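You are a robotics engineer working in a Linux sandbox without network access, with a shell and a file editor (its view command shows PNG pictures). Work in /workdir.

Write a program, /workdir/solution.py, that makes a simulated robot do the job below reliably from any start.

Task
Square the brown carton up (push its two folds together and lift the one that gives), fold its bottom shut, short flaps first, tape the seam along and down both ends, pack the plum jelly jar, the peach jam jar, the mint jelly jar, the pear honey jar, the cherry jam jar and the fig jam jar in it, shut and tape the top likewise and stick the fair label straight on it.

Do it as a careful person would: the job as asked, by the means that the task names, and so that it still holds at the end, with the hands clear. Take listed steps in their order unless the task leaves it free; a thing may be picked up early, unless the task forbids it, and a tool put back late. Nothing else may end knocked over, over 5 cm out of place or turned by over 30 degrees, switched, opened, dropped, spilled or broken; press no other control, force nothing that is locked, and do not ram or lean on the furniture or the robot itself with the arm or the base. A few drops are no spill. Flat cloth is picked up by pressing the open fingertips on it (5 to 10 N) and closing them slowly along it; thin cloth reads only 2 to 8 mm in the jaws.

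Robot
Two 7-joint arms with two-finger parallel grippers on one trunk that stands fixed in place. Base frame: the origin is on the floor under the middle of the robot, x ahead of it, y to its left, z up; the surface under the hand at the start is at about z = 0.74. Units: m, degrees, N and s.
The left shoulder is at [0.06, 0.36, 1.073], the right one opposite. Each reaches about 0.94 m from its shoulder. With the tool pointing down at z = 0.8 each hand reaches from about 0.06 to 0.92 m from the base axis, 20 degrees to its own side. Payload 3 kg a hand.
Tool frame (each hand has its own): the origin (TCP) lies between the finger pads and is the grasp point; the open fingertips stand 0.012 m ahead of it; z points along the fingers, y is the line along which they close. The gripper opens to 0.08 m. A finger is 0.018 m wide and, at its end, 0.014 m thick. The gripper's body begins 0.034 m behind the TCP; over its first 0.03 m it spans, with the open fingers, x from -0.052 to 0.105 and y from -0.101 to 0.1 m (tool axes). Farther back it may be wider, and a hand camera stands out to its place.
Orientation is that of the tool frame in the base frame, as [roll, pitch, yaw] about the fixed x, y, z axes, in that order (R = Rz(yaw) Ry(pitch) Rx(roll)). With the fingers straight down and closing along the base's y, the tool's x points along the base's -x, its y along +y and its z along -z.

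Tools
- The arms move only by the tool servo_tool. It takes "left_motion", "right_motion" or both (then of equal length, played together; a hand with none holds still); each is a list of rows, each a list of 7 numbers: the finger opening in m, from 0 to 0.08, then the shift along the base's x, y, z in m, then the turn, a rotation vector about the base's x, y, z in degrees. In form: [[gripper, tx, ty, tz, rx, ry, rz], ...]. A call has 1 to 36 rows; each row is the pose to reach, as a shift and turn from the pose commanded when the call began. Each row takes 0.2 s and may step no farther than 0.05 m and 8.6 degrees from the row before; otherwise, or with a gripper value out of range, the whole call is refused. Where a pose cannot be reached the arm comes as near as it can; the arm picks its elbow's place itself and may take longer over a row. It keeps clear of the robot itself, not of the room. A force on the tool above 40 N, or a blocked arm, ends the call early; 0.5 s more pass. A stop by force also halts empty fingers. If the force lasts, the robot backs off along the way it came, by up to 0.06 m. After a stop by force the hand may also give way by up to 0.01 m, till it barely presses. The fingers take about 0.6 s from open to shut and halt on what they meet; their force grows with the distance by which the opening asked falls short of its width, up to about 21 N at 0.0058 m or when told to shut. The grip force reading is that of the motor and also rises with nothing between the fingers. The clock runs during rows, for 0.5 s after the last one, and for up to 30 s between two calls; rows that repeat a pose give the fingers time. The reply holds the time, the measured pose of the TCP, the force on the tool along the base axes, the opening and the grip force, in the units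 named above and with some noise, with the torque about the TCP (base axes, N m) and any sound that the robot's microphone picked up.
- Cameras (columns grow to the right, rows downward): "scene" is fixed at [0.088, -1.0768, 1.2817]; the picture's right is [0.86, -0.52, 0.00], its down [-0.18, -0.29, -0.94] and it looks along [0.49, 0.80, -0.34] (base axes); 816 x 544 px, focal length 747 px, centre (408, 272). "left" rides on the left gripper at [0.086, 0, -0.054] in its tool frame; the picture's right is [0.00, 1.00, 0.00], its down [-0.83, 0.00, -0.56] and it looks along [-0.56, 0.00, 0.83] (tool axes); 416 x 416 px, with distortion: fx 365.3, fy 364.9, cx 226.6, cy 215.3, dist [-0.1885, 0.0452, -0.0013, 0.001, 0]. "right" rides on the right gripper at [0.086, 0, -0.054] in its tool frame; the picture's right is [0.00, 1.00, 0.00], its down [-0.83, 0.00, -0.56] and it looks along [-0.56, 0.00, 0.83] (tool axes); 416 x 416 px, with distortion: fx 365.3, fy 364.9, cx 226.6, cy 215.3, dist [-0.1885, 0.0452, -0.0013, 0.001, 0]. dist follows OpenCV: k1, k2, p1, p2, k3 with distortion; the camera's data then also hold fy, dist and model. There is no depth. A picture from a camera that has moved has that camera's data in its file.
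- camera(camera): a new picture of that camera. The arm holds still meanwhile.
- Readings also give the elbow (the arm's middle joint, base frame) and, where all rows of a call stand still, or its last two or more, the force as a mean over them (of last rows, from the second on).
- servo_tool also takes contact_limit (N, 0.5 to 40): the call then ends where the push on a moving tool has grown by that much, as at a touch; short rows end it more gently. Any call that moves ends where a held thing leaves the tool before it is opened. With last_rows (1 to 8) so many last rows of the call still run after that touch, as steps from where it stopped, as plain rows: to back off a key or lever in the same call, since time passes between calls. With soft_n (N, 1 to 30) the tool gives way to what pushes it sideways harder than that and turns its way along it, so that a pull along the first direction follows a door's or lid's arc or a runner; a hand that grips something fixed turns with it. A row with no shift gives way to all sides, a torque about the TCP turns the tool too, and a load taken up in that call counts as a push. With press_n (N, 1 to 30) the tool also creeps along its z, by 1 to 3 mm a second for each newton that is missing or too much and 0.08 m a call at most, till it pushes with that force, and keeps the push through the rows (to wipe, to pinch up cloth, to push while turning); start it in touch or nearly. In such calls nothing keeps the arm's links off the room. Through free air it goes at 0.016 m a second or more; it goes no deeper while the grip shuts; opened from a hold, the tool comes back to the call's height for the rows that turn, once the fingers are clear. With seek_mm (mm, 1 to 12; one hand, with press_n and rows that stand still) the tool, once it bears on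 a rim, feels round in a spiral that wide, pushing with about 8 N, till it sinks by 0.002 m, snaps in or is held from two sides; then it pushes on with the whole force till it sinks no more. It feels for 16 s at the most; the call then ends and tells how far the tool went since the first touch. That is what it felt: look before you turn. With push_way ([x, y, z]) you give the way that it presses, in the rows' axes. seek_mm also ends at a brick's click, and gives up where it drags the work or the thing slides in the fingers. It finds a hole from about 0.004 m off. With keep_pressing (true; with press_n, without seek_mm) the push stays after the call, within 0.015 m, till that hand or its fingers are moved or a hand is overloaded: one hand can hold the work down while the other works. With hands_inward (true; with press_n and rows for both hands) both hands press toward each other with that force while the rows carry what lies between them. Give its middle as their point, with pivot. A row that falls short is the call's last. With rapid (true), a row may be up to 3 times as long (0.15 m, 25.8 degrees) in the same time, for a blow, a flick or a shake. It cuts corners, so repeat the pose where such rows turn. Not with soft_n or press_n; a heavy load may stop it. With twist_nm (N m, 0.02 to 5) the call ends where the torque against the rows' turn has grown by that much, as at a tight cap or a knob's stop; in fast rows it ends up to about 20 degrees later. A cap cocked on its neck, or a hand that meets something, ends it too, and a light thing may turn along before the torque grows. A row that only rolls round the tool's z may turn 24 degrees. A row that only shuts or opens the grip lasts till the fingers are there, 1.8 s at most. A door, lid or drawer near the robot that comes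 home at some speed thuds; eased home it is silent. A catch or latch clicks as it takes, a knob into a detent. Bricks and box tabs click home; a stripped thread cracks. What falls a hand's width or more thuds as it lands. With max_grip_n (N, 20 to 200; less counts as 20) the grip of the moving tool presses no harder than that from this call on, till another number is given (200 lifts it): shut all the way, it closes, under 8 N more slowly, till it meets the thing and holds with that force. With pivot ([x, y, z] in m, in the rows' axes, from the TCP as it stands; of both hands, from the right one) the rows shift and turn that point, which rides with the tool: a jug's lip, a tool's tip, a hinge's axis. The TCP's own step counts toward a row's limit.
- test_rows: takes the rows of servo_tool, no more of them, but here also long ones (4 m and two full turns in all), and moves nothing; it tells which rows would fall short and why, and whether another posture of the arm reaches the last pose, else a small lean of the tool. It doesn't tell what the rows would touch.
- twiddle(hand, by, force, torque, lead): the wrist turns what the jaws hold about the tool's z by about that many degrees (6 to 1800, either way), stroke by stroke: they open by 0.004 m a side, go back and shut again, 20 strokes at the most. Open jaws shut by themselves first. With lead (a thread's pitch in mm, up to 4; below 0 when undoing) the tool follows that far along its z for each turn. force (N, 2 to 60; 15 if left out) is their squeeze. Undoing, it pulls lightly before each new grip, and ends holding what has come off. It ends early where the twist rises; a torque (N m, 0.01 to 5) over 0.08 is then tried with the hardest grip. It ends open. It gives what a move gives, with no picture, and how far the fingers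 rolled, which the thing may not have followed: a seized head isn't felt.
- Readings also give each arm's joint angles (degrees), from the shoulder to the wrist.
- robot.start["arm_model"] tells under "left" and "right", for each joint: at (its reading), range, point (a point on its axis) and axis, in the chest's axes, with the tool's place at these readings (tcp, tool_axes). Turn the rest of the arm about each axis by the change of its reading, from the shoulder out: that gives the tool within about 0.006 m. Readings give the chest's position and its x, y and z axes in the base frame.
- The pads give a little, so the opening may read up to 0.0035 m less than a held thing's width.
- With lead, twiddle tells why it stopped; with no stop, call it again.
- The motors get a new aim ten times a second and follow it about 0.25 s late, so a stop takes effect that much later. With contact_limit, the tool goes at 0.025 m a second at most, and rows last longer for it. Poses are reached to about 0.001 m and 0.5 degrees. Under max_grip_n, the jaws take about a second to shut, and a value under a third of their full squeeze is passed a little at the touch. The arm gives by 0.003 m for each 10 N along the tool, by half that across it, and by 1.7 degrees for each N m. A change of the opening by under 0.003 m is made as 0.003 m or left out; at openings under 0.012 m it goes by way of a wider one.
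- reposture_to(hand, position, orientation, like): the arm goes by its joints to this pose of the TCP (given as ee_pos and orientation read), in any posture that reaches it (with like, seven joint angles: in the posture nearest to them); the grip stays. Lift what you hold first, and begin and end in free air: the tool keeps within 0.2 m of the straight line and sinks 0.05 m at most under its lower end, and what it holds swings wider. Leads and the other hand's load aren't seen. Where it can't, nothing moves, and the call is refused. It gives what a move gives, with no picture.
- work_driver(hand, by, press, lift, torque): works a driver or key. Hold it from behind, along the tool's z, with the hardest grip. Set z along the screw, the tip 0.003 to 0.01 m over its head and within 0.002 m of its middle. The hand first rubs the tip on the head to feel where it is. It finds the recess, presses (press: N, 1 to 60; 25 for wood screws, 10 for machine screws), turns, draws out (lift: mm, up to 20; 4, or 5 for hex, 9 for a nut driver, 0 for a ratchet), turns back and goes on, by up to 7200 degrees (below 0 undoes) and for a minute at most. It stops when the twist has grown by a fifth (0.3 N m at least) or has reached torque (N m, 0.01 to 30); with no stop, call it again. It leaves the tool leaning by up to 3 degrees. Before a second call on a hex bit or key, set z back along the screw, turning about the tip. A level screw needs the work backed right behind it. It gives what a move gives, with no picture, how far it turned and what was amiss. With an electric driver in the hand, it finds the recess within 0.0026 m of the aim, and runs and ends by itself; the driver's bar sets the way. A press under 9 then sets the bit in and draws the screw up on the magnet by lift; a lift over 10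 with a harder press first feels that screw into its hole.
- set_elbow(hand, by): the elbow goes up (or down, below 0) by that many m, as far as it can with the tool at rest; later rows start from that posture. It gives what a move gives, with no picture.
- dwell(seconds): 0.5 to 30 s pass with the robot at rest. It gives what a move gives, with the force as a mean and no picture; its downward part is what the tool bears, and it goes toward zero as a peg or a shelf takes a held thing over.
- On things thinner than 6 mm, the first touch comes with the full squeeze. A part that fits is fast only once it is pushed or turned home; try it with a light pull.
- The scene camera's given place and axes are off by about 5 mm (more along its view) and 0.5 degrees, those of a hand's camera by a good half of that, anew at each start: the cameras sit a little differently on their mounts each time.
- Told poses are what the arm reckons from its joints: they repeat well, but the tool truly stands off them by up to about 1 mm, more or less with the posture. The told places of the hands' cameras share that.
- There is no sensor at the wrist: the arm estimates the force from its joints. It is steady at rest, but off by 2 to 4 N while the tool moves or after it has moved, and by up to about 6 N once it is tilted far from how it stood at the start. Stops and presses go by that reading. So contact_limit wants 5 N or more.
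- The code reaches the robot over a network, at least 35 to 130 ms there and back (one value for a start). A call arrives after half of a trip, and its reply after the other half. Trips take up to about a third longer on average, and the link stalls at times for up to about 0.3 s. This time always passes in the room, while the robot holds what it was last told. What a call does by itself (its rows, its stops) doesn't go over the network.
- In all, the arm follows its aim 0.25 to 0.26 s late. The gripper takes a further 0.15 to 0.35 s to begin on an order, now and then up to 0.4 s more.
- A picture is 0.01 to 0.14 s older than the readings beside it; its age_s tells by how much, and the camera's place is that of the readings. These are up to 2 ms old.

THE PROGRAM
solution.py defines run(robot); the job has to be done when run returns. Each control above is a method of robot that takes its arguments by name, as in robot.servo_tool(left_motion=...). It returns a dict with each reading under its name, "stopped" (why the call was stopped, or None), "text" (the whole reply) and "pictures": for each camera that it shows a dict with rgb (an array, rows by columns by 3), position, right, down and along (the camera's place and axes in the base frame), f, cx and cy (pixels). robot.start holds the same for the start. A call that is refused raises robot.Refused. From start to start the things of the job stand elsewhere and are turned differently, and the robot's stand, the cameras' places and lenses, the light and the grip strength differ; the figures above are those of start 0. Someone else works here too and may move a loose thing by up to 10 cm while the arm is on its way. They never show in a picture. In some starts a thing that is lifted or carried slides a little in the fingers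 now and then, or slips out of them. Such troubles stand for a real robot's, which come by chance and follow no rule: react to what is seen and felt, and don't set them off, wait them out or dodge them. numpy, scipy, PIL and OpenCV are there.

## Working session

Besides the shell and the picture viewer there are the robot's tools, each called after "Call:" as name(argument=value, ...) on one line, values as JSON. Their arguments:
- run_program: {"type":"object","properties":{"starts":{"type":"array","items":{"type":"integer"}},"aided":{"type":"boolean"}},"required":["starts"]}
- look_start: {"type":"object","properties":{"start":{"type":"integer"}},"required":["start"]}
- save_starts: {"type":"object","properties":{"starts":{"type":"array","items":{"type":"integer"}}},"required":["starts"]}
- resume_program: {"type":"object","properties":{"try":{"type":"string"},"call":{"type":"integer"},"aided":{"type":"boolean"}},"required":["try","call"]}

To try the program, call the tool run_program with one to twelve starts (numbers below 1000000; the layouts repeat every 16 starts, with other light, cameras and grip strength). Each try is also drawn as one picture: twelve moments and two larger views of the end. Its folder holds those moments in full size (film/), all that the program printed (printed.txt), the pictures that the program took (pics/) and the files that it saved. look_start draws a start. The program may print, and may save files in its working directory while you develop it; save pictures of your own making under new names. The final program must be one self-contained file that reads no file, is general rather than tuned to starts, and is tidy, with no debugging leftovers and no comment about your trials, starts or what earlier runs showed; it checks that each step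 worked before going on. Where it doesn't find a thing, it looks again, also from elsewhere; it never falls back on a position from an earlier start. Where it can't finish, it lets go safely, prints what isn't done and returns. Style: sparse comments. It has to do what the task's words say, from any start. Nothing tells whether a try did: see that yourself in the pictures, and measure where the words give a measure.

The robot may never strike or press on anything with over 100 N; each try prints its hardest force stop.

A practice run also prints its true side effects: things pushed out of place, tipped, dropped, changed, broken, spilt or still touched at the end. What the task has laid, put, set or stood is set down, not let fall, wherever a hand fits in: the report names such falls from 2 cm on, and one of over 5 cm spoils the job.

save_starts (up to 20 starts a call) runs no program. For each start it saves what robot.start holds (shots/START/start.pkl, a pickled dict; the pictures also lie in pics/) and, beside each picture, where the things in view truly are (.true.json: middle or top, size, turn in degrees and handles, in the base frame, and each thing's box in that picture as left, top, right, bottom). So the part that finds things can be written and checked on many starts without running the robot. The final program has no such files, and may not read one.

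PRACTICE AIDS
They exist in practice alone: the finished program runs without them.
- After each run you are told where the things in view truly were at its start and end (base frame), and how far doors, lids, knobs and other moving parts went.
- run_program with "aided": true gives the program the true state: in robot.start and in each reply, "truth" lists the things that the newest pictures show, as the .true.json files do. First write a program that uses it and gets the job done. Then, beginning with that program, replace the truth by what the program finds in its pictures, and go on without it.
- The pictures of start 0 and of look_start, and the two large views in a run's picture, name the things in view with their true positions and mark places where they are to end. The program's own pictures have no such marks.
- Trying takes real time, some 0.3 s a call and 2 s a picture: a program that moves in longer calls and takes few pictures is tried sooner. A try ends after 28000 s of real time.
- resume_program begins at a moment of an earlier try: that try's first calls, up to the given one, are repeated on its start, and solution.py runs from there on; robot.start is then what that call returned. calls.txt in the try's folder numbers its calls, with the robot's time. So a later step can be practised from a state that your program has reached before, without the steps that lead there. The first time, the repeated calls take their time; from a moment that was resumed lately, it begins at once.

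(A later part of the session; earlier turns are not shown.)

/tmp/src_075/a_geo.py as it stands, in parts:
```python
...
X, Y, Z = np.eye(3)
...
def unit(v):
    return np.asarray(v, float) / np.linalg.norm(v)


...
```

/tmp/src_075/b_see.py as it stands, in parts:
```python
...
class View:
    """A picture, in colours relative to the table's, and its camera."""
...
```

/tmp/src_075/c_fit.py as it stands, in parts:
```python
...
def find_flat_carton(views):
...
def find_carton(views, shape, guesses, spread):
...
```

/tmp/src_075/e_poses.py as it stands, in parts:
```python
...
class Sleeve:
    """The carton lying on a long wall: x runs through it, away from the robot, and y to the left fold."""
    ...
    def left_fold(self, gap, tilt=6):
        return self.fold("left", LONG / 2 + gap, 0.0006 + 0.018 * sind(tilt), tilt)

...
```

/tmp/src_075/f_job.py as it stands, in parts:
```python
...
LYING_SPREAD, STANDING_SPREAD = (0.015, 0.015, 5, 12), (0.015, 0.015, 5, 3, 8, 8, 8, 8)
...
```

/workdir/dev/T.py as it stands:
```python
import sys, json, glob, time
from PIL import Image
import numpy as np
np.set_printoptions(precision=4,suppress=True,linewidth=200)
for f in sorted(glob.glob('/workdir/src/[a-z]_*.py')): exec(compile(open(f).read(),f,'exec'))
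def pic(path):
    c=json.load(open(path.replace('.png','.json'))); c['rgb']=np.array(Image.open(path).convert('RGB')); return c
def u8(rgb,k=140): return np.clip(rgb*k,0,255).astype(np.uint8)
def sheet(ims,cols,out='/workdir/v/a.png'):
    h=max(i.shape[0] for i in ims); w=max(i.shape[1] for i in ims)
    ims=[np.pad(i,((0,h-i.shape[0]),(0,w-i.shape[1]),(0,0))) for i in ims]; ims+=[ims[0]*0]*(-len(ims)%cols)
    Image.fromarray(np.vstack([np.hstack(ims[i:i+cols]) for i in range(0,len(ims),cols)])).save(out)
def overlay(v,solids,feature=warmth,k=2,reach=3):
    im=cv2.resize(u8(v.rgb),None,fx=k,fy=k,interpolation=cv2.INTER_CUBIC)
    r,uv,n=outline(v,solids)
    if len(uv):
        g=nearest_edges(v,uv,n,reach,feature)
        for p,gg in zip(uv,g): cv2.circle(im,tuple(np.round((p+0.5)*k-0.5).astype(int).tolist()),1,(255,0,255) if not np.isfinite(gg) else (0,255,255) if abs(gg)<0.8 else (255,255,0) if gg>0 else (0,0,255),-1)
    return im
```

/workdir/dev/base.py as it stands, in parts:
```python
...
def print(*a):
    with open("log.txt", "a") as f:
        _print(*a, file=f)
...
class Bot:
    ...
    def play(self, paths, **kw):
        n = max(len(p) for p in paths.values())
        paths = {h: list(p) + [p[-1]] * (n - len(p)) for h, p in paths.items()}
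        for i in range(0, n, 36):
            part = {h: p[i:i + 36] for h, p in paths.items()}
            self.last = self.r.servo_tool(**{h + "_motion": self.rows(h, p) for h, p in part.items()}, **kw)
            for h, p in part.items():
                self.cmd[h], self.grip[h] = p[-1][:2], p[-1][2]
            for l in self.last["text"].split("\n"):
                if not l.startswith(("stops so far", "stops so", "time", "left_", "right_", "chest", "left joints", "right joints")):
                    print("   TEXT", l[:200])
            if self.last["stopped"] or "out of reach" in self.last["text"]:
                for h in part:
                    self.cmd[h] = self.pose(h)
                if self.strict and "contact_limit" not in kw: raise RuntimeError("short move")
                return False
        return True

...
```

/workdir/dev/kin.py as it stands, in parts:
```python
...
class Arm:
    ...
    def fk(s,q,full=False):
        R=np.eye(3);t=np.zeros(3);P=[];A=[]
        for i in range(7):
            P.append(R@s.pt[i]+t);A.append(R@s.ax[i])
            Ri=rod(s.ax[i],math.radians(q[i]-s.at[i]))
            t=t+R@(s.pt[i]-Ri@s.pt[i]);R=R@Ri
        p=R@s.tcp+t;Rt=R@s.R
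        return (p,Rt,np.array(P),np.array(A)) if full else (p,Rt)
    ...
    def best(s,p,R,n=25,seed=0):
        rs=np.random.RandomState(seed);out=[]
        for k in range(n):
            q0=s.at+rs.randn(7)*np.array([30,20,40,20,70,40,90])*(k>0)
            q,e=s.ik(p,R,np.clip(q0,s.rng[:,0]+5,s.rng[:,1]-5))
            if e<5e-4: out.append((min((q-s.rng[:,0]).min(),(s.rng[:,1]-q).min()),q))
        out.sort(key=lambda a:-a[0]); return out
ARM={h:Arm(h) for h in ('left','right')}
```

View /workdir/v/a.png

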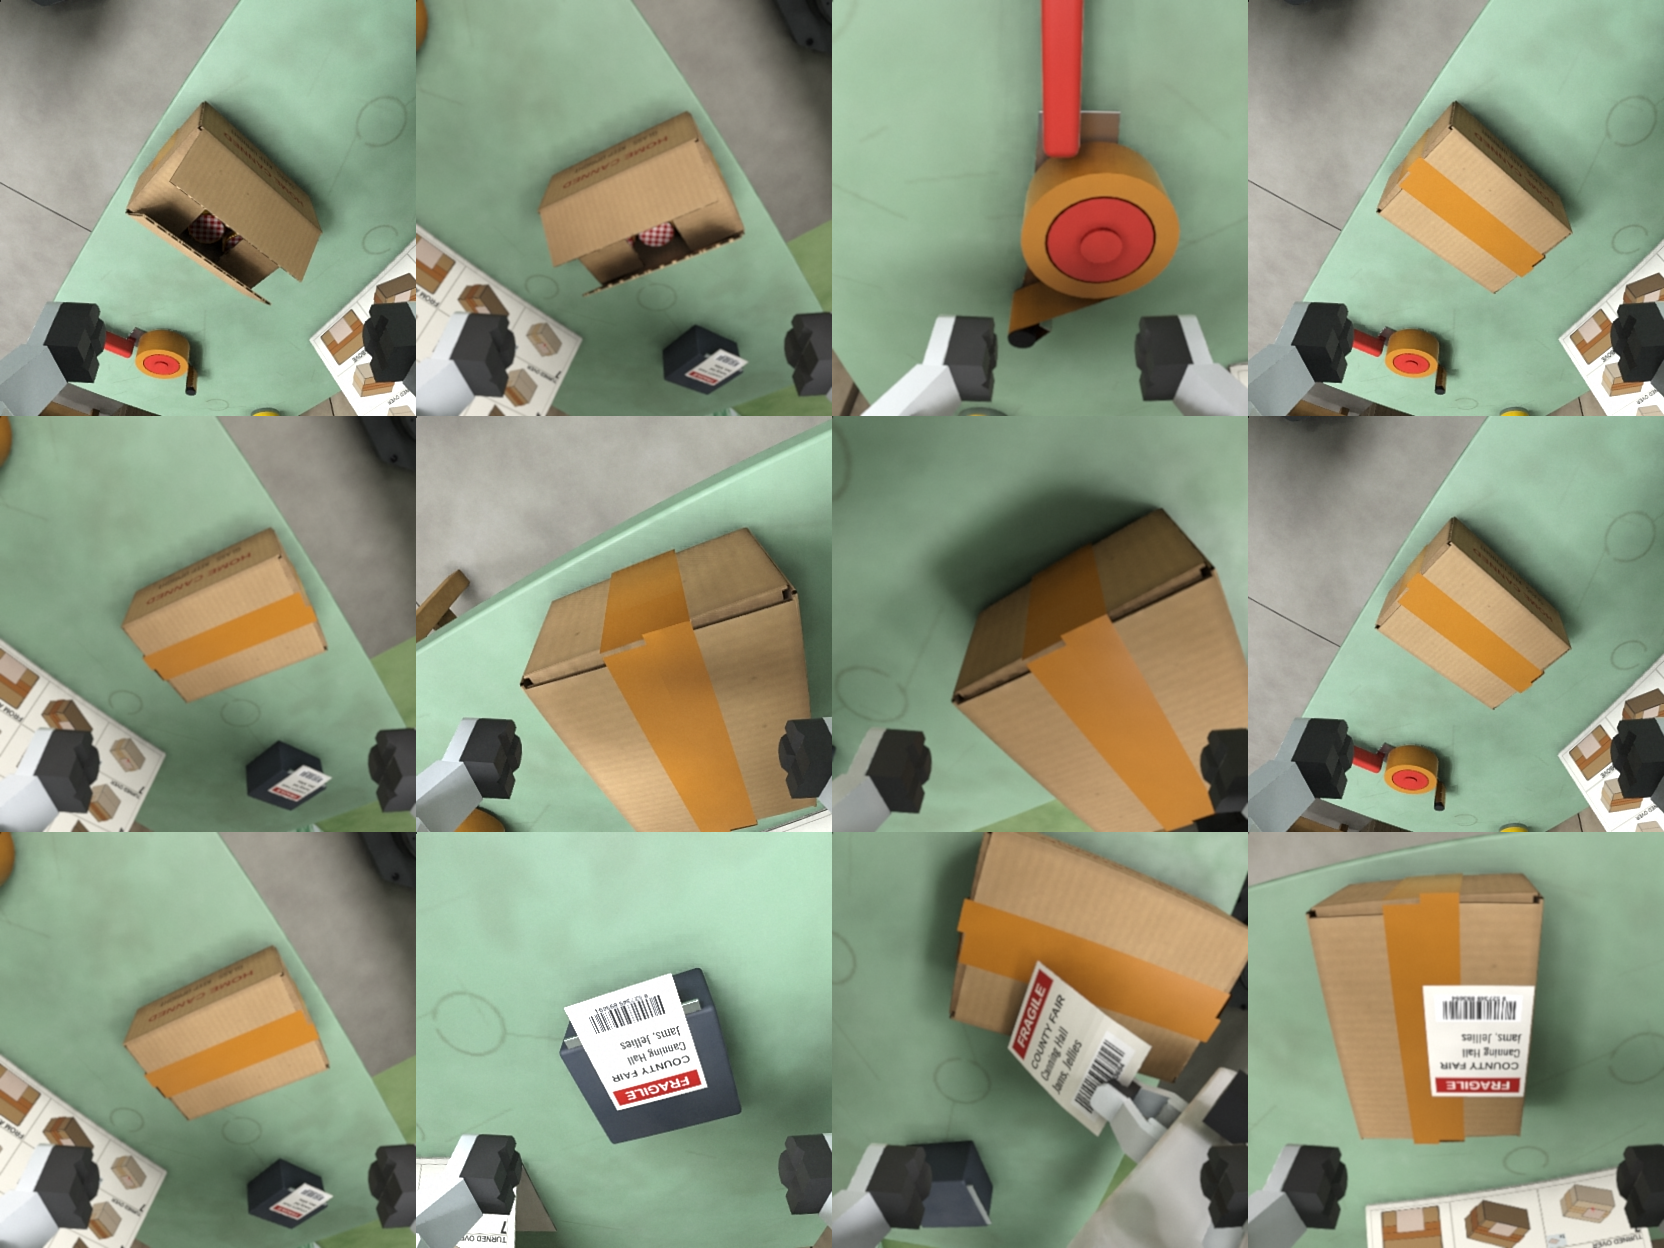

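```bash
cd /workdir && awk 'NR>=1' runs/075_start131/calls.txt | sed -n 95,175p | tr '\n' ';' | sed 's/servo_tool/S/g; s/camera/C/g'; echo; ls runs/075_start131/pics/*.png | sed 's/.*\///' | tr '\n' ' '; cat runs/075_start131/printed.txt; sed -n 1,200p dev/dbg.py
```

```text
95 132.3 s S;96 133.5 s S;97 134.8 s S;98 135.8 s S;99 137.7 s S;100 137.8 s C;101 138.0 s C;102 140.4 s S;103 140.5 s C;104 140.6 s C;105 142.3 s S;106 142.4 s C;107 142.5 s C;108 145.1 s S;109 145.2 s C;110 145.3 s C;111 147.4 s S;112 147.5 s C;113 147.6 s C;114 150.0 s S;115 150.1 s C;116 150.3 s C;117 152.9 s S;118 156.0 s S;119 156.1 s C;120 156.2 s C;121 160.0 s S;122 161.3 s S;123 163.0 s S;124 166.1 s S;125 167.6 s S;126 169.9 s S;127 170.0 s C;128 170.1 s C;129 174.9 s S;130 176.5 s S;131 178.5 s S;132 179.9 s S;133 186.1 s S;134 187.2 s dwell;135 188.8 s S;136 190.2 s S;137 191.3 s dwell;138 192.9 s S;139 195.5 s S;140 198.5 s reposture_to;141 201.7 s reposture_to;142 204.4 s S;143 204.5 s C;144 204.7 s C;145 206.8 s S;146 206.9 s C;147 207.0 s C;148 211.8 s S;149 213.2 s S;150 215.2 s S;151 216.6 s S;152 224.4 s S;153 225.2 s S;154 227.8 s dwell;155 230.1 s S;156 232.0 s S;157 236.4 s S;158 236.6 s C;159 236.7 s C;160 241.7 s S;161 245.3 s S;162 246.5 s S;163 251.8 s S;164 264.4 s dwell;165 268.6 s S;166 270.2 s S;167 272.6 s S;168 277.0 s S;169 277.1 s C;170 277.2 s C;171 278.5 s S;172 278.6 s C;173 278.7 s C;174 281.2 s S;175 286.2 s reposture_to;
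000_left.png 000_right.png 000_scene.png 002_left.png 004_right.png 006_left.png 009_right.png 011_left.png 025_left.png 039_left.png 053_right.png 067_right.png 082_left.png 084_right.png 086_left.png 089_right.png 091_left.png 093_right.png 096_right.png 109_right.png 123_left.png 124_right.png 126_left.png 127_right.png 129_left.png 130_right.png 133_left.png 134_right.png 136_left.png 137_right.png 139_left.png 140_right.png 144_left.png 145_right.png 154_left.png 155_right.png 173_left.png 174_right.png 176_left.png 177_right.png 191_left.png 192_right.png 204_left.png 205_right.png 207_left.png 208_right.png 213_right.png 224_left.png 225_right.png 227_left.png 228_right.png 238_left.png 239_right.png 241_left.png 242_right.png 250_left.png 251_right.png 253_left.png 254_right.png 262_right.png 264_right.png 300_left.png 301_right.png 303_left.png 306_right.png 309_left.png 310_right.png 327_left.png 328_right.png 330_left.png 331_right.png 341_left.png 342_right.png 353_left.png 355_right.png 357_left.png 358_right.png 361_left.png 363_right.png 365_left.png 367_right.png 369_left.png 371_right.png 373_left.png 385_left.png 397_left.png 409_right.png 421_right.png 433_right.png 444_left.png 445_right.png 448_left.png 449_right.png 465_left.png 466_right.png 468_left.png 469_right.png 477_right.png 510_left.png 511_right.png 513_left.png 516_right.png 519_left.png 520_right.png 523_left.png 534_right.png 545_right.png Trouble in making room round the carton: stopped in row 1 (right hand): the force on the tool changed by as much as was asked; the commanded pose now lies on the row's line, as far along as the tool got
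Trouble in squaring the carton: stopped in row 29 (left hand): the force on the tool passed its limit at 40 N (the readings are from after the stop); the commanded pose is now the measured one


# ================================================================ development wrapper
import sys as _sys, pickle as _pickle, base64 as _b64, time as _time, json as _json
from PIL import Image as _Image
np.set_printoptions(precision=4, suppress=True, linewidth=250)
_D = dict(calls=0, truth={}, job=None, figs=0, t0=_time.time())
def log(*a):
    with open("log.txt", "a") as f: print(*a, file=f)
class _Proxy:
    def __init__(s, r): s._r = r; s.start = r.start; s.Refused = r.Refused
    def __getattr__(s, name):
        def call(**kw):
            _D['calls'] += 1
            try: rep = getattr(s._r, name)(**kw)
            except s._r.Refused as e: log('  #%d REFUSED' % _D['calls'], name, e); raise
            _D['fresh'] = {t["name"].replace("brown carton ", "").replace("brown ", ""): t for t in rep.get("truth", [])}
            _D['truth'].update(_D['fresh'])
            if name != 'camera':
                f = _sys._getframe(1); where = []
                while f and f.f_code.co_name != 'run':
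                    if f.f_code.co_name not in ('move', 'go', 'both', '<lambda>', 'call'): where.append('%s:%d' % (f.f_code.co_name, f.f_lineno))
                    f = f.f_back
                out = '#%d %.0fs %s' % (_D['calls'], rep.get('time', 0), '<'.join(where[:2]))
                for h in HANDS:
                    if h + '_ee_pos' in rep and (h + '_motion' in kw or kw.get('hand') == h or name == 'dwell'):
                        q = np.array(rep[h + '_joint angles']); m = np.minimum(q - [-164, -99, -164, 25, -164, -33, -209], [164, 99, 164, 174, 164, 179, 119] - q)
                        out += ' | %s %s F%s o%.4f m%d/%d' % (h[0], np.round(rep[h + '_ee_pos'], 3).tolist(), np.round(rep[h + '_ft_force']).astype(int).tolist(), rep[h + '_opening'], m.min(), m.argmin() + 1)
                        if m.min() < 12 or name == 'reposture_to' or 'lay_tape' in out: out += ' q' + str(q.round().astype(int).tolist())
                log(out.replace(', ', ','), _short(_D['fresh']))
                _watch(rep)
                for l in rep.get('text', '').split('\n'):
                    if l and not l.startswith(("stops so", "time", "left_", "right_", "chest", "left joints", "right joints")): log('    TEXT', l[:250])
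            return rep
        return call
def _watch(rep):
    seen = _D.setdefault('seen', {}); inhand = _D.setdefault('inhand', {})
    for n, t in _D['fresh'].items():
        if not (n.endswith('jar') or n in ('red tape gun', 'label feeder')): continue
        c = np.array(t['centre']); holder = None
        for h in HANDS:
            if 0.015 < rep[h + '_opening'] < 0.056 and rep[h + '_finger_force'] > 8 and np.linalg.norm(c - rep[h + '_ee_pos']) < (0.07 if 'gun' in n else 0.04): holder = h
        if holder:
            R = Rotation.from_euler('xyz', rep[holder + '_orientation'], degrees=True).as_matrix(); rel = R.T @ (c - rep[holder + '_ee_pos'])
            if n in inhand and np.linalg.norm(rel - inhand[n]) > 0.003: log('    SLID', n, ((rel - inhand[n]) * 1000).round(1)); inhand[n] = rel
            inhand.setdefault(n, rel); seen[n] = c
        else:
            inhand.pop(n, None)
            if n in seen and np.linalg.norm(c - seen[n]) > 0.006: log('    MOVED', n, seen[n], '->', c, t['yaw'], t['tilt']); seen[n] = c
            seen.setdefault(n, c)
def _short(T):
    c = T.get('carton'); s = ' C%s %s/%s' % (c['centre'], c['yaw'], c['tilt']) if c else ''
    return (s + ' ' + ' '.join(''.join(w[0] for w in n.split()) + ':%.0f' % t['now'] for n, t in sorted(T.items()) if 'now' in t)).replace(', ', ',')
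def _overlay(v, solids, feature):
    im = cv2.resize(np.clip(v.rgb * 140, 0, 255).astype(np.uint8), None, fx=1.5, fy=1.5, interpolation=cv2.INTER_CUBIC)
    r, uv, n = outline(v, solids)
    if len(uv):
        for p, g in zip(uv, nearest_edges(v, uv, n, 3, feature)):
            cv2.circle(im, tuple(np.round((p + 0.5) * 1.5 - 0.5).astype(int).tolist()), 1, (255, 0, 255) if not np.isfinite(g) else (0, 255, 255) if abs(g) < 0.8 else (255, 255, 0) if g > 0 else (0, 0, 255), -1)
    return im
def best_fit(views, shape, guesses, spread, least, feature=warmth):
    fits = [fit_outline(views, shape, guess, spread, feature) for guess in guesses]
    numbers, share, sd = max(fits, key=lambda fit: fit[1] + 0.06 * (fit is fits[0]), default=(None, 0, None))
    if numbers is not None:
        T = _D['truth']; err = ''
        if feature is paperness: err = 'held %s' % numbers
        elif shape is lying_shape and 'carton' in T: err = 'err %s' % ((numbers[:2] - T['carton']['centre'][:2]) * 1000).round(1) + ' dyaw %.1f' % (numbers[2] - T['carton']['yaw'])
        elif len(numbers) == 8 and 'carton' in T:
            wall = numbers[:2] - 0.0743 * heading(numbers[2] + numbers[3])[:2]
            err = 'err %s' % ((wall - T['carton']['centre'][:2]) * 1000).round(1) + ' dyaw %.1f' % nearest_turn(numbers[2] - T['carton']['yaw'], 0, 180)
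        elif feature is whiteness and 'fair label' in T: err = 'err %s' % ((numbers[:2] - T['fair label']['centre'][:2]) * 1000).round(1) + ' dyaw %.1f' % (numbers[2] - 90 - T['fair label']['yaw'])
        elif feature is warmth and 'red tape gun' in T:
            g = T['red tape gun']; err = 'err %s' % ((numbers[:2] + (turn(Z, numbers[2]) @ vec(0.068, 0.015, 0))[:2] - g['centre'][:2]) * 1000).round(1) + ' dyaw %.1f' % (numbers[2] - g['yaw'])
        log('  FIT@%d' % _D['calls'], numbers[:2], numbers[2:].round(1), 'share', [round(float(f[1]), 2) for f in fits], 'sd', (sd[:2] * 1000).round(1), sd[2:].round(1), err, _short(T) if shape is not gun_shape and len(numbers) > 3 else '')
        _Image.fromarray(np.hstack([_overlay(v, shape(numbers), feature) for v in views])).save('fit%03d.jpg' % _D['calls'], quality=88)
    return numbers if share >= least else None
_mount0 = camera_mount
def camera_mount(sightings, lids):
    r = _mount0(sightings, lids); log('  MOUNT', len(sightings), (r[0][:3] * 1000).round(1), np.degrees(r[0][3:]).round(2), round(r[1], 2)); return r
_KEEP = ('aim', 'grip', 'gain', 'mount', 'held', 'lying', 'standing', 'gun', 'gun_home', 'label', 'spots', 'peeled', 'nipped')
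def run(robot):
    robot = _Proxy(robot); job = _D['job'] = Job(robot)
    if RESUME:
        st = _pickle.loads(_b64.b64decode(RESUME)); _D['calls'] = st.pop('calls')
        for k, v in st.items(): setattr(job, k, v)
    for number, (name, step, tries) in list(enumerate(STEPS + (('end', None, 0),)))[FIRST:LAST + 2]:
        if number > FIRST:
            job.wait(0.5)
            _pickle.dump(dict({k: getattr(job, k) for k in _KEEP if hasattr(job, k)}, calls=_D['calls']), open('state%02d.pkl' % number, 'wb'))
        log('=== STEP %d %s, after call %d, real %.0f s' % (number, name, _D['calls'], _time.time() - _D['t0']))
        if number > LAST or step is None: break
        for attempt in range(min(tries, TRIES)):
            try:
                step(job); break
            except (Failed, robot.Refused) as trouble:
                log('!!! TROUBLE in %s: %s' % (name, trouble)); print('trouble %d: %s' % (number, str(trouble)[:100]))
                job.let_go()
                if attempt == min(tries, TRIES) - 1: return
        if number in HOOKS: HOOKS[number](job)
HOOKS = {}
```

```bash
cd /workdir && grep -h "open_folds" runs/06[5-9]*/log.txt | awk 'NR%7==5' | cut -c1-220 | head -30; cat > /tmp/chk.py <<'E'
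exec(open('/workdir/dev/T.py').read())
ims=[]
for a,b in (('144','145'),('154','155'),('173','174'),('176','177')):
    P=[pic(f'/workdir/runs/075_start131/pics/{a}_left.png'),pic(f'/workdir/runs/075_start131/pics/{b}_right.png')]
    V=[View(p) for p in P]
    f=find_flat_carton(V) if a<'160' else find_carton(V,lying_shape,[[0.7,-0.05,-90,c] for c in (2,25,50)],LYING_SPREAD)
    print(a,f); ims+=[p['rgb'] for p in P]
sheet(ims,4)
E
python /tmp/chk.py
```

```text
#132 176s open_folds:966<square:989 | l [0.702,0.069,0.755] F[3,6,-3] o0.0395 m25/3 | r [0.705,-0.234,0.881] F[0,-7,9] o0.0399 m27/7  C[0.702,-0.05,0.747] -90.0/3 bbf:0 btf:0 bw:116 lbf:0 ltf:0 lw:64 rbf:-0
#109 144s open_folds:963<square:989 | l [0.704,0.071,0.753] F[0,-1,1] o0.0399 m25/2 | r [0.695,-0.315,0.756] F[-2,-1,1] o0.0397 m38/7  C[0.702,-0.049,0.742] -91.0/0 bw:178 fbf:0 ftf:0 lbf:0 ltf:0 lw:2 rbf:-0
#107 142s open_folds:961<square:989 | l [0.701,0.078,0.853] F[-1,0,0] o0.0400 m4/7 q[12,41,13,93,-4,44,115] | r [0.702,-0.319,0.856] F[-1,0,-1] o0.0400 m38/7  C[0.701,-0.049,0.742] -90.0/0 bbf:0 btf:0 bw:178 lbf:0 ltf:0 
#114 160s open_folds:969<square:989 | r [0.703,-0.308,0.804] F[0,0,1] o0.0400 m39/7  C[0.7,-0.056,0.746] -90.0/2 bbf:0 btf:0 bw:157 lbf:0 ltf:0 lw:23 rbf:-0
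#112 165s open_folds:966<square:989 | l [0.702,0.069,0.755] F[1,6,-1] o0.0401 m39/2 | r [0.704,-0.231,0.884] F[1,-7,6] o0.0401 m27/7  C[0.702,-0.051,0.747] -90.0/3 bbf:0 btf:0 bw:114 lbf:0 ltf:0 lw:66 rbf:-0
#110 153s open_folds:964<square:989 | l [0.704,0.065,0.754] F[-3,10,0] o0.0399 m9/7 q[22,53,2,87,5,38,110] | r [0.706,-0.311,0.756] F[-1,-6,0] o0.0395 m38/7  C[0.704,-0.05,0.742] -90.0/0 btf:0 bw:178 fbf:0 ftf:0 lbf:0 lt
#130 169s open_folds:962<square:989 | l [0.699,0.071,0.765] F[-2,-1,-1] o0.0400 m22/2 | r [0.708,-0.318,0.768] F[2,-3,1] o0.0398 m40/7  C[0.7,-0.05,0.742] -89.0/0 btf:0 bw:178 fbf:0 ftf:0 lbf:0 ltf:0 lw:2
#137 188s open_folds:971<square:989 | l [0.698,0.098,0.955] F[-1,0,-1] o0.0400 m43/2 | r [0.709,-0.328,0.952] F[-1,-2,0] o0.0398 m37/7  C[0.7,-0.057,0.742] -89.0/0 bbf:0 btf:0 bw:156 ftf:0 lbf:0 ltf:0 lw:24
#113 158s wait:546<open_folds:968 | l [0.702,0.07,0.756] F[0,12,-2] o0.0398 m38/2 | r [0.699,-0.23,0.883] F[0,-6,8] o0.0400 m27/7  C[0.701,-0.05,0.747] -91.0/3 bbf:0 btf:0 bw:113 lbf:0 ltf:0 lw:67 rbf:-0
#111 165s open_folds:966<square:989 | l [0.703,0.068,0.755] F[3,10,-1] o0.0396 m40/2 | r [0.704,-0.238,0.88] F[0,-5,7] o0.0399 m29/7  C[0.702,-0.052,0.746] -90.0/3 bbf:0 btf:0 bw:116 lbf:0 ltf:0 lw:64 rbf:-0
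#109 156s open_folds:963<square:989 | l [0.701,0.069,0.753] F[-1,0,1] o0.0398 m10/7 q[22,52,2,88,7,37,109] | r [0.709,-0.317,0.756] F[1,-1,2] o0.0398 m38/7  C[0.704,-0.053,0.742] -89.0/0 bbf:0 btf:0 bw:178 lbf:0 ltf:0 lw
#132 165s open_folds:961<square:989 | l [0.705,0.077,0.854] F[-1,1,0] o0.0402 m3/7 q[10,42,14,92,-5,44,115] | r [0.707,-0.32,0.856] F[2,0,0] o0.0398 m36/7  C[0.704,-0.048,0.742] -90.0/0 btf:0 bw:178 lbf:0 ltf:0 lw:2 rbf:
#139 183s open_folds:969<square:989 | r [0.706,-0.309,0.803] F[0,1,2] o0.0398 m37/7  C[0.703,-0.056,0.746] -89.0/2 bbf:0 bw:158 lbf:0 ltf:0 lw:22 rbf:-0 rw:22
#132 173s open_folds:966<square:989 | l [0.702,0.068,0.756] F[1,6,0] o0.0400 m27/3 | r [0.7,-0.233,0.882] F[-2,-4,6] o0.0396 m29/7  C[0.701,-0.051,0.747] -90.0/3 bbf:0 btf:0 bw:115 lbf:0 ltf:0 lw:65 rbf:-0
#135 185s open_folds:964<square:989 | l [0.705,0.067,0.753] F[2,8,-1] o0.0398 m10/7 q[21,53,3,87,5,38,109] | r [0.702,-0.31,0.758] F[-1,-10,2] o0.0400 m37/7  C[0.702,-0.048,0.742] -90.0/0 bbf:0 bw:178 ftf:0 lbf:0 ltf:0 l
#108 153s open_folds:971<square:998 | l [0.698,0.07,0.766] F[2,-1,-2] o0.0400 m27/2 | r [0.71,-0.319,0.767] F[0,-2,0] o0.0398 m41/7  C[0.702,-0.053,0.742] -88.0/0 bbf:0 btf:0 bw:178 lbf:0 ltf:0 lw:2 rbf:-0
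#115 172s open_folds:980<square:998 | l [0.696,0.096,0.955] F[1,1,-3] o0.0400 m43/7 | r [0.709,-0.329,0.952] F[-1,-1,0] o0.0398 m38/7  C[0.702,-0.059,0.742] -88.0/0 bbf:0 btf:0 bw:156 lbf:0 ltf:0 lw:24 rbf:-0
#135 187s wait:546<open_folds:977 | l [0.701,0.069,0.755] F[-1,6,-2] o0.0397 m26/3 | r [0.704,-0.231,0.883] F[-1,-5,4] o0.0397 m27/7  C[0.702,-0.051,0.747] -90.0/3 bbf:0 btf:0 bw:114 lbf:0 ltf:0 lw:66 rbf:-0
#136 200s open_folds:975<square:998 | l [0.702,0.064,0.756] F[-1,2,1] o0.0399 m27/3 | r [0.697,-0.235,0.877] F[0,-2,-1] o0.0396 m26/7  C[0.7,-0.055,0.75] -91.0/1 bbf:0 btf:0 bw:115 lbf:0 ltf:0 lw:65 rbf:-0
#153 192s open_folds:972<square:998 | l [0.701,0.071,0.753] F[0,-2,1] o0.0400 m11/7 q[21,52,3,89,6,37,108] | r [0.701,-0.314,0.756] F[1,0,1] o0.0400 m37/7  C[0.7,-0.047,0.742] -90.0/0 bw:178 ftf:0 lbf:0 ltf:0 lw:2 rbf:-0
#132 180s open_folds:970<square:998 | l [0.703,0.078,0.854] F[-1,0,2] o0.0399 m3/7 q[10,42,16,92,-7,45,116] | r [0.701,-0.319,0.856] F[0,-1,4] o0.0399 m34/7  C[0.702,-0.047,0.742] -90.0/0 bbf:0 btf:0 bw:178 lbf:0 ltf:0 l
#139 199s open_folds:978<square:998 | r [0.701,-0.309,0.803] F[2,2,0] o0.0399 m33/7  C[0.701,-0.055,0.746] -90.0/3 bbf:0 bw:158 ftf:0 lbf:0 ltf:0 lw:22 rbf:-0
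#112 155s open_folds:975<square:998 | l [0.705,0.067,0.755] F[2,6,-3] o0.0400 m38/2 | r [0.707,-0.233,0.883] F[2,-7,5] o0.0400 m30/7  C[0.704,-0.053,0.747] -89.0/3 bw:114 lbf:0 ltf:0 lw:66 rbf:-0 rtf:-0 rw:66
#134 192s open_folds:973<square:998 | l [0.7,0.062,0.753] F[-1,7,2] o0.0399 m10/7 q[25,52,0,88,9,38,108] | r [0.704,-0.312,0.756] F[-1,-8,0] o0.0399 m39/7  C[0.701,-0.051,0.742] -89.0/0 bbf:0 bw:178 fbf:0 ftf:0 lbf:0 ltf
#155 236s open_folds:975<square:998 | l [0.7,0.06,0.756] F[-2,2,0] o0.0401 m39/2 | r [0.707,-0.234,0.879] F[-1,-3,0] o0.0399 m36/7  C[0.702,-0.059,0.755] -89.0/2 bw:116 lbf:0 ltf:0 lw:64 rbf:-0 rtf:-0 rw:64
#135 177s open_folds:973<square:998 | l [0.702,0.067,0.753] F[-2,10,1] o0.0402 m11/7 q[22,53,2,88,7,38,108] | r [0.698,-0.309,0.757] F[0,-11,0] o0.0402 m36/7  C[0.7,-0.048,0.742] -90.0/0 bw:178 lbf:0 ltf:0 lw:2 rbf:-0 rt
#129 172s open_folds:971<square:998 | l [0.703,0.071,0.766] F[1,1,0] o0.0401 m9/7 q[19,51,5,89,3,38,110] | r [0.7,-0.316,0.768] F[0,2,1] o0.0401 m34/7  C[0.703,-0.048,0.742] -90.0/0 bw:178 fbf:0 ftf:0 lbf:0 ltf:0 lw:2 rb
#136 191s open_folds:980<square:998 | l [0.703,0.098,0.954] F[2,0,-2] o0.0401 m18/7 | r [0.7,-0.327,0.952] F[2,3,-1] o0.0401 m33/7  C[0.703,-0.057,0.742] -91.0/0 bbf:0 btf:0 bw:156 lbf:0 ltf:0 lw:24 rbf:-0
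#113 171s wait:546<open_folds:977 | l [0.703,0.061,0.755] F[2,3,-2] o0.0400 m39/2 | r [0.706,-0.233,0.879] F[0,0,1] o0.0400 m27/7  C[0.703,-0.06,0.754] -89.0/2 bbf:0 btf:0 bw:115 lbf:0 ltf:0 lw:65 rbf:-0
#111 161s open_folds:975<square:998 | l [0.7,0.069,0.755] F[-1,9,2] o0.0401 m27/3 | r [0.7,-0.237,0.881] F[-2,-8,8] o0.0398 m29/7  C[0.7,-0.051,0.747] -90.0/3 bbf:0 btf:0 bw:116 lbf:0 ltf:0 lw:64 rbf:-0
144 [   0.7364   -0.027  -103.1282    1.2726]
154 [  0.7004  -0.0534 -90.2711   1.7781]
173 [  0.7012  -0.0566 -90.0821   9.2183]
176 [  0.7011  -0.0567 -90.1239   9.2252]
```

View /workdir/v/a.png

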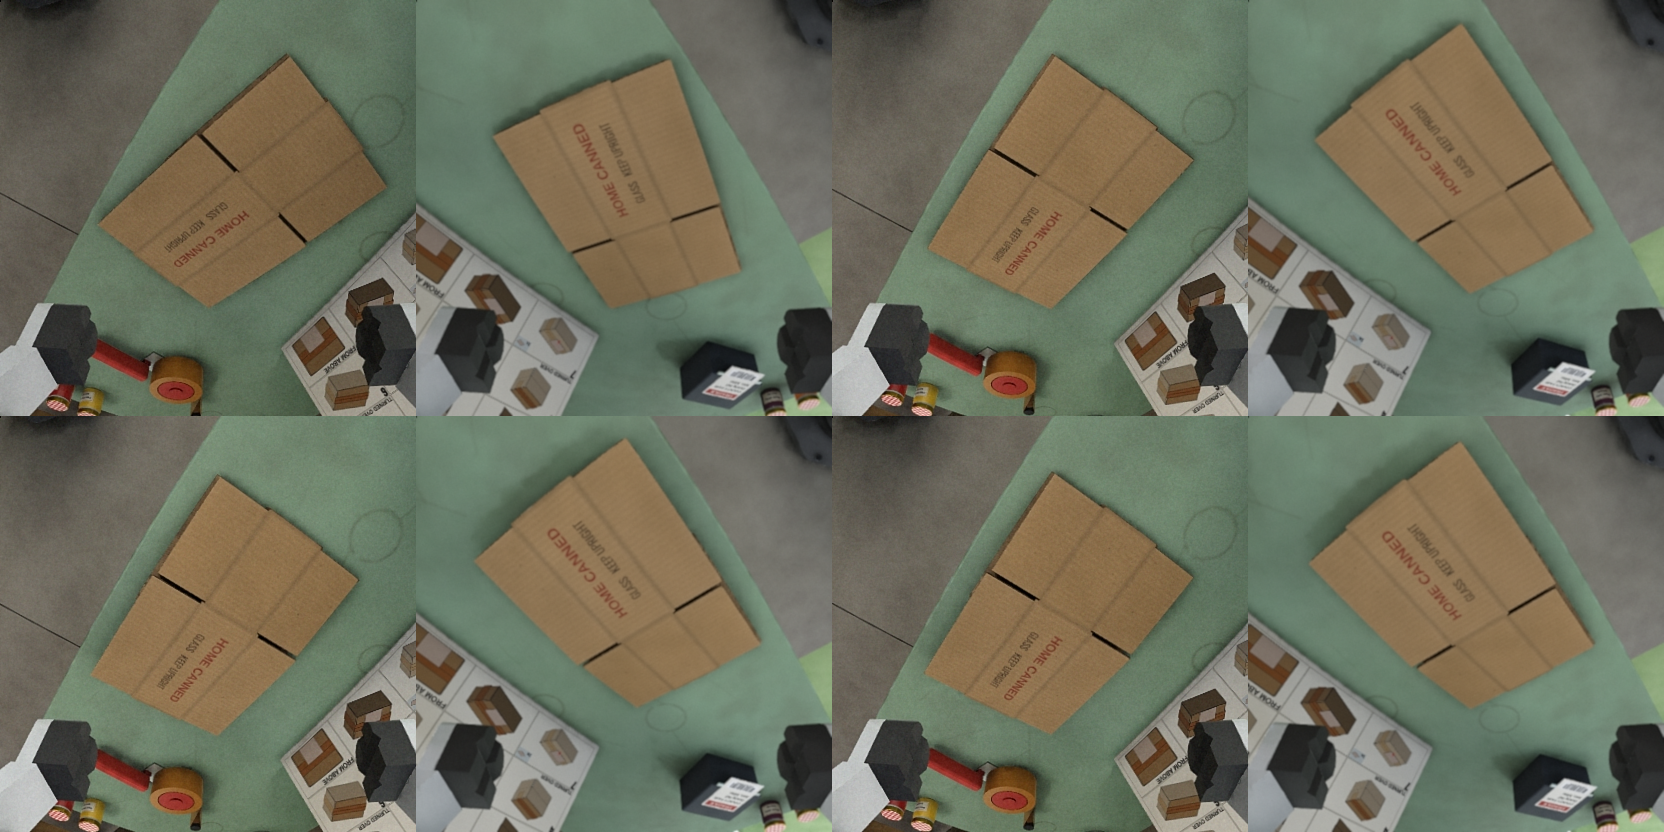

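```bash
cd /workdir && cat > /tmp/fam.py <<'E'
exec(open('/workdir/dev/T.py').read()); exec(open('/workdir/dev/kin.py').read())
A=ARM['left']; s=Sleeve([0.70,-0.05,-90,2])
def swivel(q):
    p,R,P,Ax=A.fk(q,True); sh,el,wr=P[0],P[3],P[4]
    u=unit(wr-sh); v=el-sh; v=v-u*(v@u); up=unit(Z-u*(Z@u)); return math.degrees(math.atan2(np.cross(up,u)@v,up@v))
for tilt in (6,20,32,44):
    p,R,_=s.left_fold(-0.0075,tilt)
    sols=A.best(p,R,n=150); print('tilt',tilt); last=None
    for m,q in sorted(sols,key=lambda a:(a[1][1]<0,swivel(a[1]))):
        sw=swivel(q)
        if abs(sw)<100 and q[1]>0 and (last is None or abs(sw-last)>9): print('  sw %4.0f m %3.0f'%(sw,m),q.round()); last=sw
E
python /tmp/fam.py
```

```text
tilt 6
  sw  -87 m   4 [ 73.  95. -81.  82. 100.  81.  80.]
  sw  -51 m  27 [ 64.  72. -54.  83.  70.  60.  81.]
  sw  -40 m  34 [ 58.  65. -44.  83.  60.  54.  84.]
  sw  -31 m  32 [ 53.  61. -35.  84.  50.  49.  87.]
  sw  -22 m  27 [ 46.  57. -26.  85.  40.  44.  92.]
  sw  -12 m  21 [ 36.  54. -14.  86.  26.  40.  98.]
  sw   -2 m  13 [ 27.  53.  -3.  87.  13.  38. 106.]
  sw    8 m   4 [ 16.  53.  10.  87.  -3.  37. 115.]
tilt 20
  sw  -87 m   4 [ 73.  95. -80.  87. 114.  86.  72.]
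  sw  -38 m  36 [ 56.  63. -43.  87.  76.  56.  70.]
  sw  -25 m  42 [ 46.  57. -29.  88.  63.  47.  73.]
  sw  -11 m  41 [ 35.  53. -14.  89.  49.  40.  78.]
  sw   -2 m  35 [25. 52. -3. 90. 37. 36. 84.]
  sw    7 m  28 [16. 52.  9. 91. 23. 32. 91.]
  sw   17 m  17 [  4.  54.  21.  92.   5.  30. 102.]
  sw   26 m   7 [ -4.  58.  31.  92. -12.  31. 112.]
tilt 32
  sw  -86 m   5 [ 71.  94. -79.  90. 124.  91.  67.]
  sw  -39 m  36 [ 53.  63. -43.  88.  89.  62.  60.]
  sw  -30 m  40 [ 47.  59. -34.  88.  82.  56.  60.]
  sw  -20 m  44 [ 40.  55. -24.  89.  74.  50.  61.]
  sw  -10 m  46 [ 31.  53. -12.  89.  64.  44.  64.]
  sw   -0 m  47 [22. 52. -1. 90. 54. 38. 68.]
  sw    9 m  46 [12. 52. 11. 92. 43. 33. 73.]
  sw   18 m  39 [ 3. 54. 21. 93. 29. 29. 80.]
  sw   27 m  29 [-6. 58. 31. 94. 12. 27. 90.]
  sw   37 m  16 [-15.  63.  41.  94.  -9.  26. 103.]
tilt 44
  sw  -80 m   8 [ 68.  91. -74.  92. 131.  94.  61.]
  sw  -47 m  30 [ 55.  69. -50.  89. 106.  75.  53.]
  sw  -38 m  35 [ 50.  64. -42.  89.  99.  69.  52.]
  sw  -28 m  40 [ 43.  59. -33.  89.  92.  63.  51.]
  sw  -18 m  43 [ 35.  56. -21.  89.  84.  56.  51.]
  sw   -5 m  46 [23. 53. -6. 89. 73. 48. 53.]
  sw    4 m  46 [14. 53.  5. 90. 64. 42. 55.]
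  sw   15 m  44 [ 4. 55. 18. 91. 52. 36. 60.]
  sw   25 m  41 [-5. 58. 29. 92. 40. 31. 66.]
  sw   34 m  37 [-13.  62.  38.  94.  24.  27.  74.]
  sw   43 m  32 [-20.  67.  46.  95.   6.  25.  85.]
  sw   53 m  21 [-26.  74.  52.  95. -13.  26.  98.]
```

```bash
cd /workdir && for d in runs/068_* runs/069_*; do echo $d; grep -h "open_folds" $d/log.txt | head -4 | sed -E 's/^#[0-9]+ ([0-9]+s) [^|]*\| l \[[^]]*\] (F\[[^]]*\]) o[0-9.]+ (m[0-9-]+\/[0-9]( q\[[^]]*\])?).*/\1 \2 \3/' | tr '\n' '|'; echo; done 2>/dev/null | paste - - | cut -c6-260
```

```text
068_start101	151s F[2,0,-2] m34/2|153s F[2,-1,-2] m27/2|155s F[1,-1,-1] m27/2|156s F[1,9,0] m26/2|
068_start80	171s F[-2,-1,1] m33/2|173s F[-1,-1,0] m26/2|175s F[-2,1,2] m25/2|176s F[-1,10,0] m24/2|
068_start81	187s F[-1,-1,0] m32/2|188s F[0,1,0] m25/2|190s F[-4,0,3] m24/2|192s F[0,6,4] m24/2|
068_start82	189s F[1,-2,0] m1/7 q[6,42,19,93,-10,45,118]|190s F[-1,-1,1] m8/7 q[18,51,6,90,2,37,110]|192s F[0,-2,1] m11/7 q[21,52,3,89,6,37,108]|194s F[0,8,0] m10/7 q[22,52,2,88,6,37,109]|
068_start83	180s F[-1,0,2] m3/7 q[10,42,16,92,-7,45,116]|182s F[0,-2,0] m9/7 q[19,51,5,89,2,38,110]|184s F[0,0,2] m11/7 q[22,52,2,88,6,37,108]|186s F[-1,8,2] m10/7 q[22,53,2,87,6,38,108]|
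068_start84	142s F[1,0,-1] m4/7 q[12,42,13,92,-4,44,115]|143s F[0,0,-1] m10/7 q[21,51,3,89,6,38,109]|145s F[0,0,0] m10/7 q[21,52,3,88,6,37,109]|146s F[1,9,-1] m9/7 q[22,53,2,87,6,38,109]|
068_start85	187s F[0,-1,0] m1/7 q[10,42,16,93,-7,44,117]|189s F[-1,-1,0] m9/7 q[22,50,3,90,6,37,110]|191s F[-1,-1,2] m9/7 q[22,52,3,89,6,37,109]|192s F[-1,7,2] m10/7 q[25,52,0,88,9,38,108]|
068_start86	172s F[1,-1,-1] m4/7 q[10,42,15,92,-6,45,115]|174s F[-2,-2,0] m9/7 q[19,51,5,90,4,38,109]|176s F[-3,-1,2] m9/7 q[20,52,4,89,4,37,109]|177s F[-2,10,1] m11/7 q[22,53,2,88,7,38,108]|
068_start87	171s F[0,-1,0] m1/7 q[7,43,19,92,-10,45,117]|172s F[1,1,0] m9/7 q[19,51,5,89,3,38,110]|174s F[1,1,-1] m11/7 q[22,53,2,88,6,37,108]|176s F[0,10,-2] m10/7 q[22,53,2,87,6,38,108]|
068_start88	155s F[1,0,1] m3/7 q[12,42,13,92,-4,44,115]|156s F[0,1,-2] m9/7 q[21,51,3,89,6,38,109]|158s F[3,0,0] m9/7 q[21,52,3,88,6,37,109]|160s F[0,9,1] m11/7 q[24,53,0,87,9,38,108]|
068_start89	
068_start97	148s F[0,0,0] m33/2|150s F[0,1,2] m26/2|152s F[0,1,1] m25/2|153s F[0,8,1] m24/2|
069_start2	
069_start4	
069_start7	
069_start9	
```

```bash
cd /workdir && for d in runs/068_*; do echo $d; grep -h "open_folds" $d/log.txt | sed -n '4,8p' | sed -E 's/^#[0-9]+ ([0-9]+s) [^|]*\| l (\[[^]]*\]) (F\[[^]]*\]) o[0-9.]+ (m[0-9-]+\/[0-9]( q\[[^]]*\])?).*/\1 \3 \4/' | grep -v '| r' | tr '\n' '|'; echo; done 2>/dev/null | paste - - | cut -c6-260; grep -A12 "open_folds" runs/068_start83/log.txt | cut -c1-250 | sed -n 4,16p
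```

```text
068_start101	156s F[1,9,0] m26/2|165s F[0,7,-2] m26/3|165s F[0,6,-2] m25/3|168s F[0,6,-2] m25/3|
068_start80	176s F[-1,10,0] m24/2|184s F[-2,8,-2] m27/3|185s F[-1,6,-2] m26/3|187s F[-1,6,-2] m26/3|
068_start81	192s F[0,6,4] m24/2|200s F[-1,2,1] m27/3|200s F[2,0,2] m27/3|203s F[1,0,2] m27/3|
068_start82	194s F[0,8,0] m10/7 q[22,52,2,88,6,37,109]|202s F[0,0,1] m39/2|202s F[-1,0,2] m38/2|205s F[-1,0,1] m38/2|
068_start83	186s F[-1,8,2] m10/7 q[22,53,2,87,6,38,108]|194s F[0,7,1] m39/2|194s F[0,6,0] m38/2|197s F[0,6,0] m38/2|
068_start84	146s F[1,9,-1] m9/7 q[22,53,2,87,6,38,109]|154s F[2,6,-3] m38/2|155s F[2,6,-3] m38/2|157s F[2,5,-3] m38/2|
068_start85	192s F[-1,7,2] m10/7 q[25,52,0,88,9,38,108]|199s F[-2,2,1] m35/7|222s F[-1,-2,0] m6/7 q[17,41,7,93,1,44,113]|224s F[-1,0,3] m10/7 q[23,50,1,90,8,38,109]|226s F[-2,0,2] m10/7 q[23,52,1,89,8,37,109]|
068_start86	177s F[-2,10,1] m11/7 q[22,53,2,88,7,38,108]|185s F[2,7,0] m39/2|186s F[2,6,1] m39/2|188s F[2,6,1] m39/2|
068_start87	176s F[0,10,-2] m10/7 q[22,53,2,87,6,38,108]|183s F[3,3,-1] m39/2|184s F[3,3,-1] m38/2|187s F[3,3,-1] m38/2|
068_start88	160s F[0,9,1] m11/7 q[24,53,0,87,9,38,108]|168s F[3,2,-2] m40/2|168s F[2,4,-2] m39/2|171s F[2,3,-2] m39/2|
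068_start89	
068_start97	153s F[0,8,1] m24/2|161s F[-1,9,2] m27/3|162s F[2,8,1] m27/3|164s F[2,8,1] m27/3|
#135 186s open_folds:973<square:998 | l [0.704,0.068,0.754] F[-1,8,2] o0.0395 m10/7 q[22,53,2,87,6,38,108] | r [0.701,-0.308,0.757] F[2,-10,2] o0.0399 m33/7  C[0.702,-0.047,0.742] -90.0/0 bbf:0 bw:178 ftf:0 lbf:0 ltf:0 lw:2 rbf:-0
#136 194s open_folds:975<square:998 | l [0.705,0.069,0.755] F[0,7,1] o0.0399 m39/2 | r [0.703,-0.234,0.882] F[-1,-8,10] o0.0399 m25/7  C[0.702,-0.051,0.747] -90.0/3 bbf:0 btf:0 bw:115 lbf:0 ltf:0 lw:65 rbf:-0
#137 194s open_folds:975<square:998 | l [0.704,0.069,0.756] F[0,6,0] o0.0395 m38/2 | r [0.702,-0.231,0.884] F[0,-6,10] o0.0399 m25/7  C[0.702,-0.051,0.747] -90.0/3 bbf:0 btf:0 bw:113 lbf:0 ltf:0 lw:67 rbf:-0
#138 197s wait:546<open_folds:977 | l [0.704,0.068,0.756] F[0,6,0] o0.0395 m38/2 | r [0.702,-0.231,0.884] F[0,-6,10] o0.0399 m25/7  C[0.702,-0.051,0.747] -90.0/3 bbf:0 btf:0 bw:113 lbf:0 ltf:0 lw:67 rbf:-0
#139 199s open_folds:978<square:998 | r [0.701,-0.309,0.803] F[2,2,0] o0.0399 m33/7  C[0.701,-0.055,0.746] -90.0/3 bbf:0 bw:158 ftf:0 lbf:0 ltf:0 lw:22 rbf:-0
#140 201s open_folds:980<square:998 | l [0.703,0.101,0.955] F[-2,0,1] o0.0399 m18/7 | r [0.7,-0.324,0.953] F[2,1,1] o0.0399 m33/7  C[0.701,-0.055,0.742] -90.0/0 bbf:0 btf:0 bw:158 lbf:0 ltf:0 lw:22 rbf:0
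#141 206s overlook:826<see_sleeve:831 | l [0.597,0.053,1.133] F[-1,-1,1] o0.0798 m70/4 | r [0.595,-0.247,1.133] F[2,-1,-2] o0.0802 m61/4  C[0.701,-0.055,0.742] -90.0/0 bbf:0 btf:0 bw:158 fbf:0 lbf:0 lw:22 rbf:0
  FIT@143 [ 0.7017 -0.0547] [-90.   22.1] share [0.93, 0.93, 0.93] sd [0.2 0.3] [0.1 0.2] err [0.7 0.3] dyaw 0.0  C[0.701,-0.055,0.742] -90.0/0 bbf:0 btf:0 bw:158 fbf:0 ftf:0 lbf:0 ltf:0 lw:22 rbf:0 rtf:-0 rw:22
#144 211s overbend:987<square:1003 | l [0.533,0.065,0.96] F[-1,-2,3] o0.0699 m39/4 | r [0.701,-0.318,0.982] F[0,2,2] o0.0399 m32/7  C[0.701,-0.055,0.742] -90.0/0 bbf:0 btf:0 bw:158 lbf:0 rbf:0 rtf:0 rw:22
#145 214s overbend:988<square:1003 | l [0.585,-0.084,0.763] F[-2,-2,3] o0.0699 m2/7 q[-10,81,64,108,-148,81,117] | r [0.701,-0.318,0.783] F[0,-1,1] o0.0399 m33/7  C[0.701,-0.055,0.742] -90.0/0 bbf:0 bw:158 fbf:0 lbf:0 rbf:0 rtf:0 rw:22
#146 215s overbend:989<square:1003 | l [0.585,-0.086,0.757] F[0,-2,13] o0.0699 m1/7 q[-9,82,63,108,-149,80,118]  C[0.701,-0.055,0.742] -90.0/0 bbf:0 bw:158 fbf:-0 lbf:0 rbf:0 rtf:-0 rw:22
#147 221s overbend:990<square:1003 | r [0.7,-0.082,0.847] F[0,0,3] o0.0399 m10/7 q[8,41,16,96,2,40,109]  C[0.701,-0.053,0.742] -90.0/0 bbf:0 bw:45 fbf:-0 ftf:0 rbf:-0 rtf:-0 rw:135
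#148 234s wait:546<overbend:991 | l [0.584,-0.087,0.757] F[-1,-2,13] o0.0695 m1/7 q[-9,82,63,107,-149,80,118] | r [0.7,-0.082,0.847] F[0,0,2] o0.0399 m10/7 q[8,41,16,96,2,40,109]  C[0.701,-0.053,0.742] -90.0/0 bbf:0 bw:45 fbf:-0 ftf:0 rbf:-0 rtf:-0 r
```

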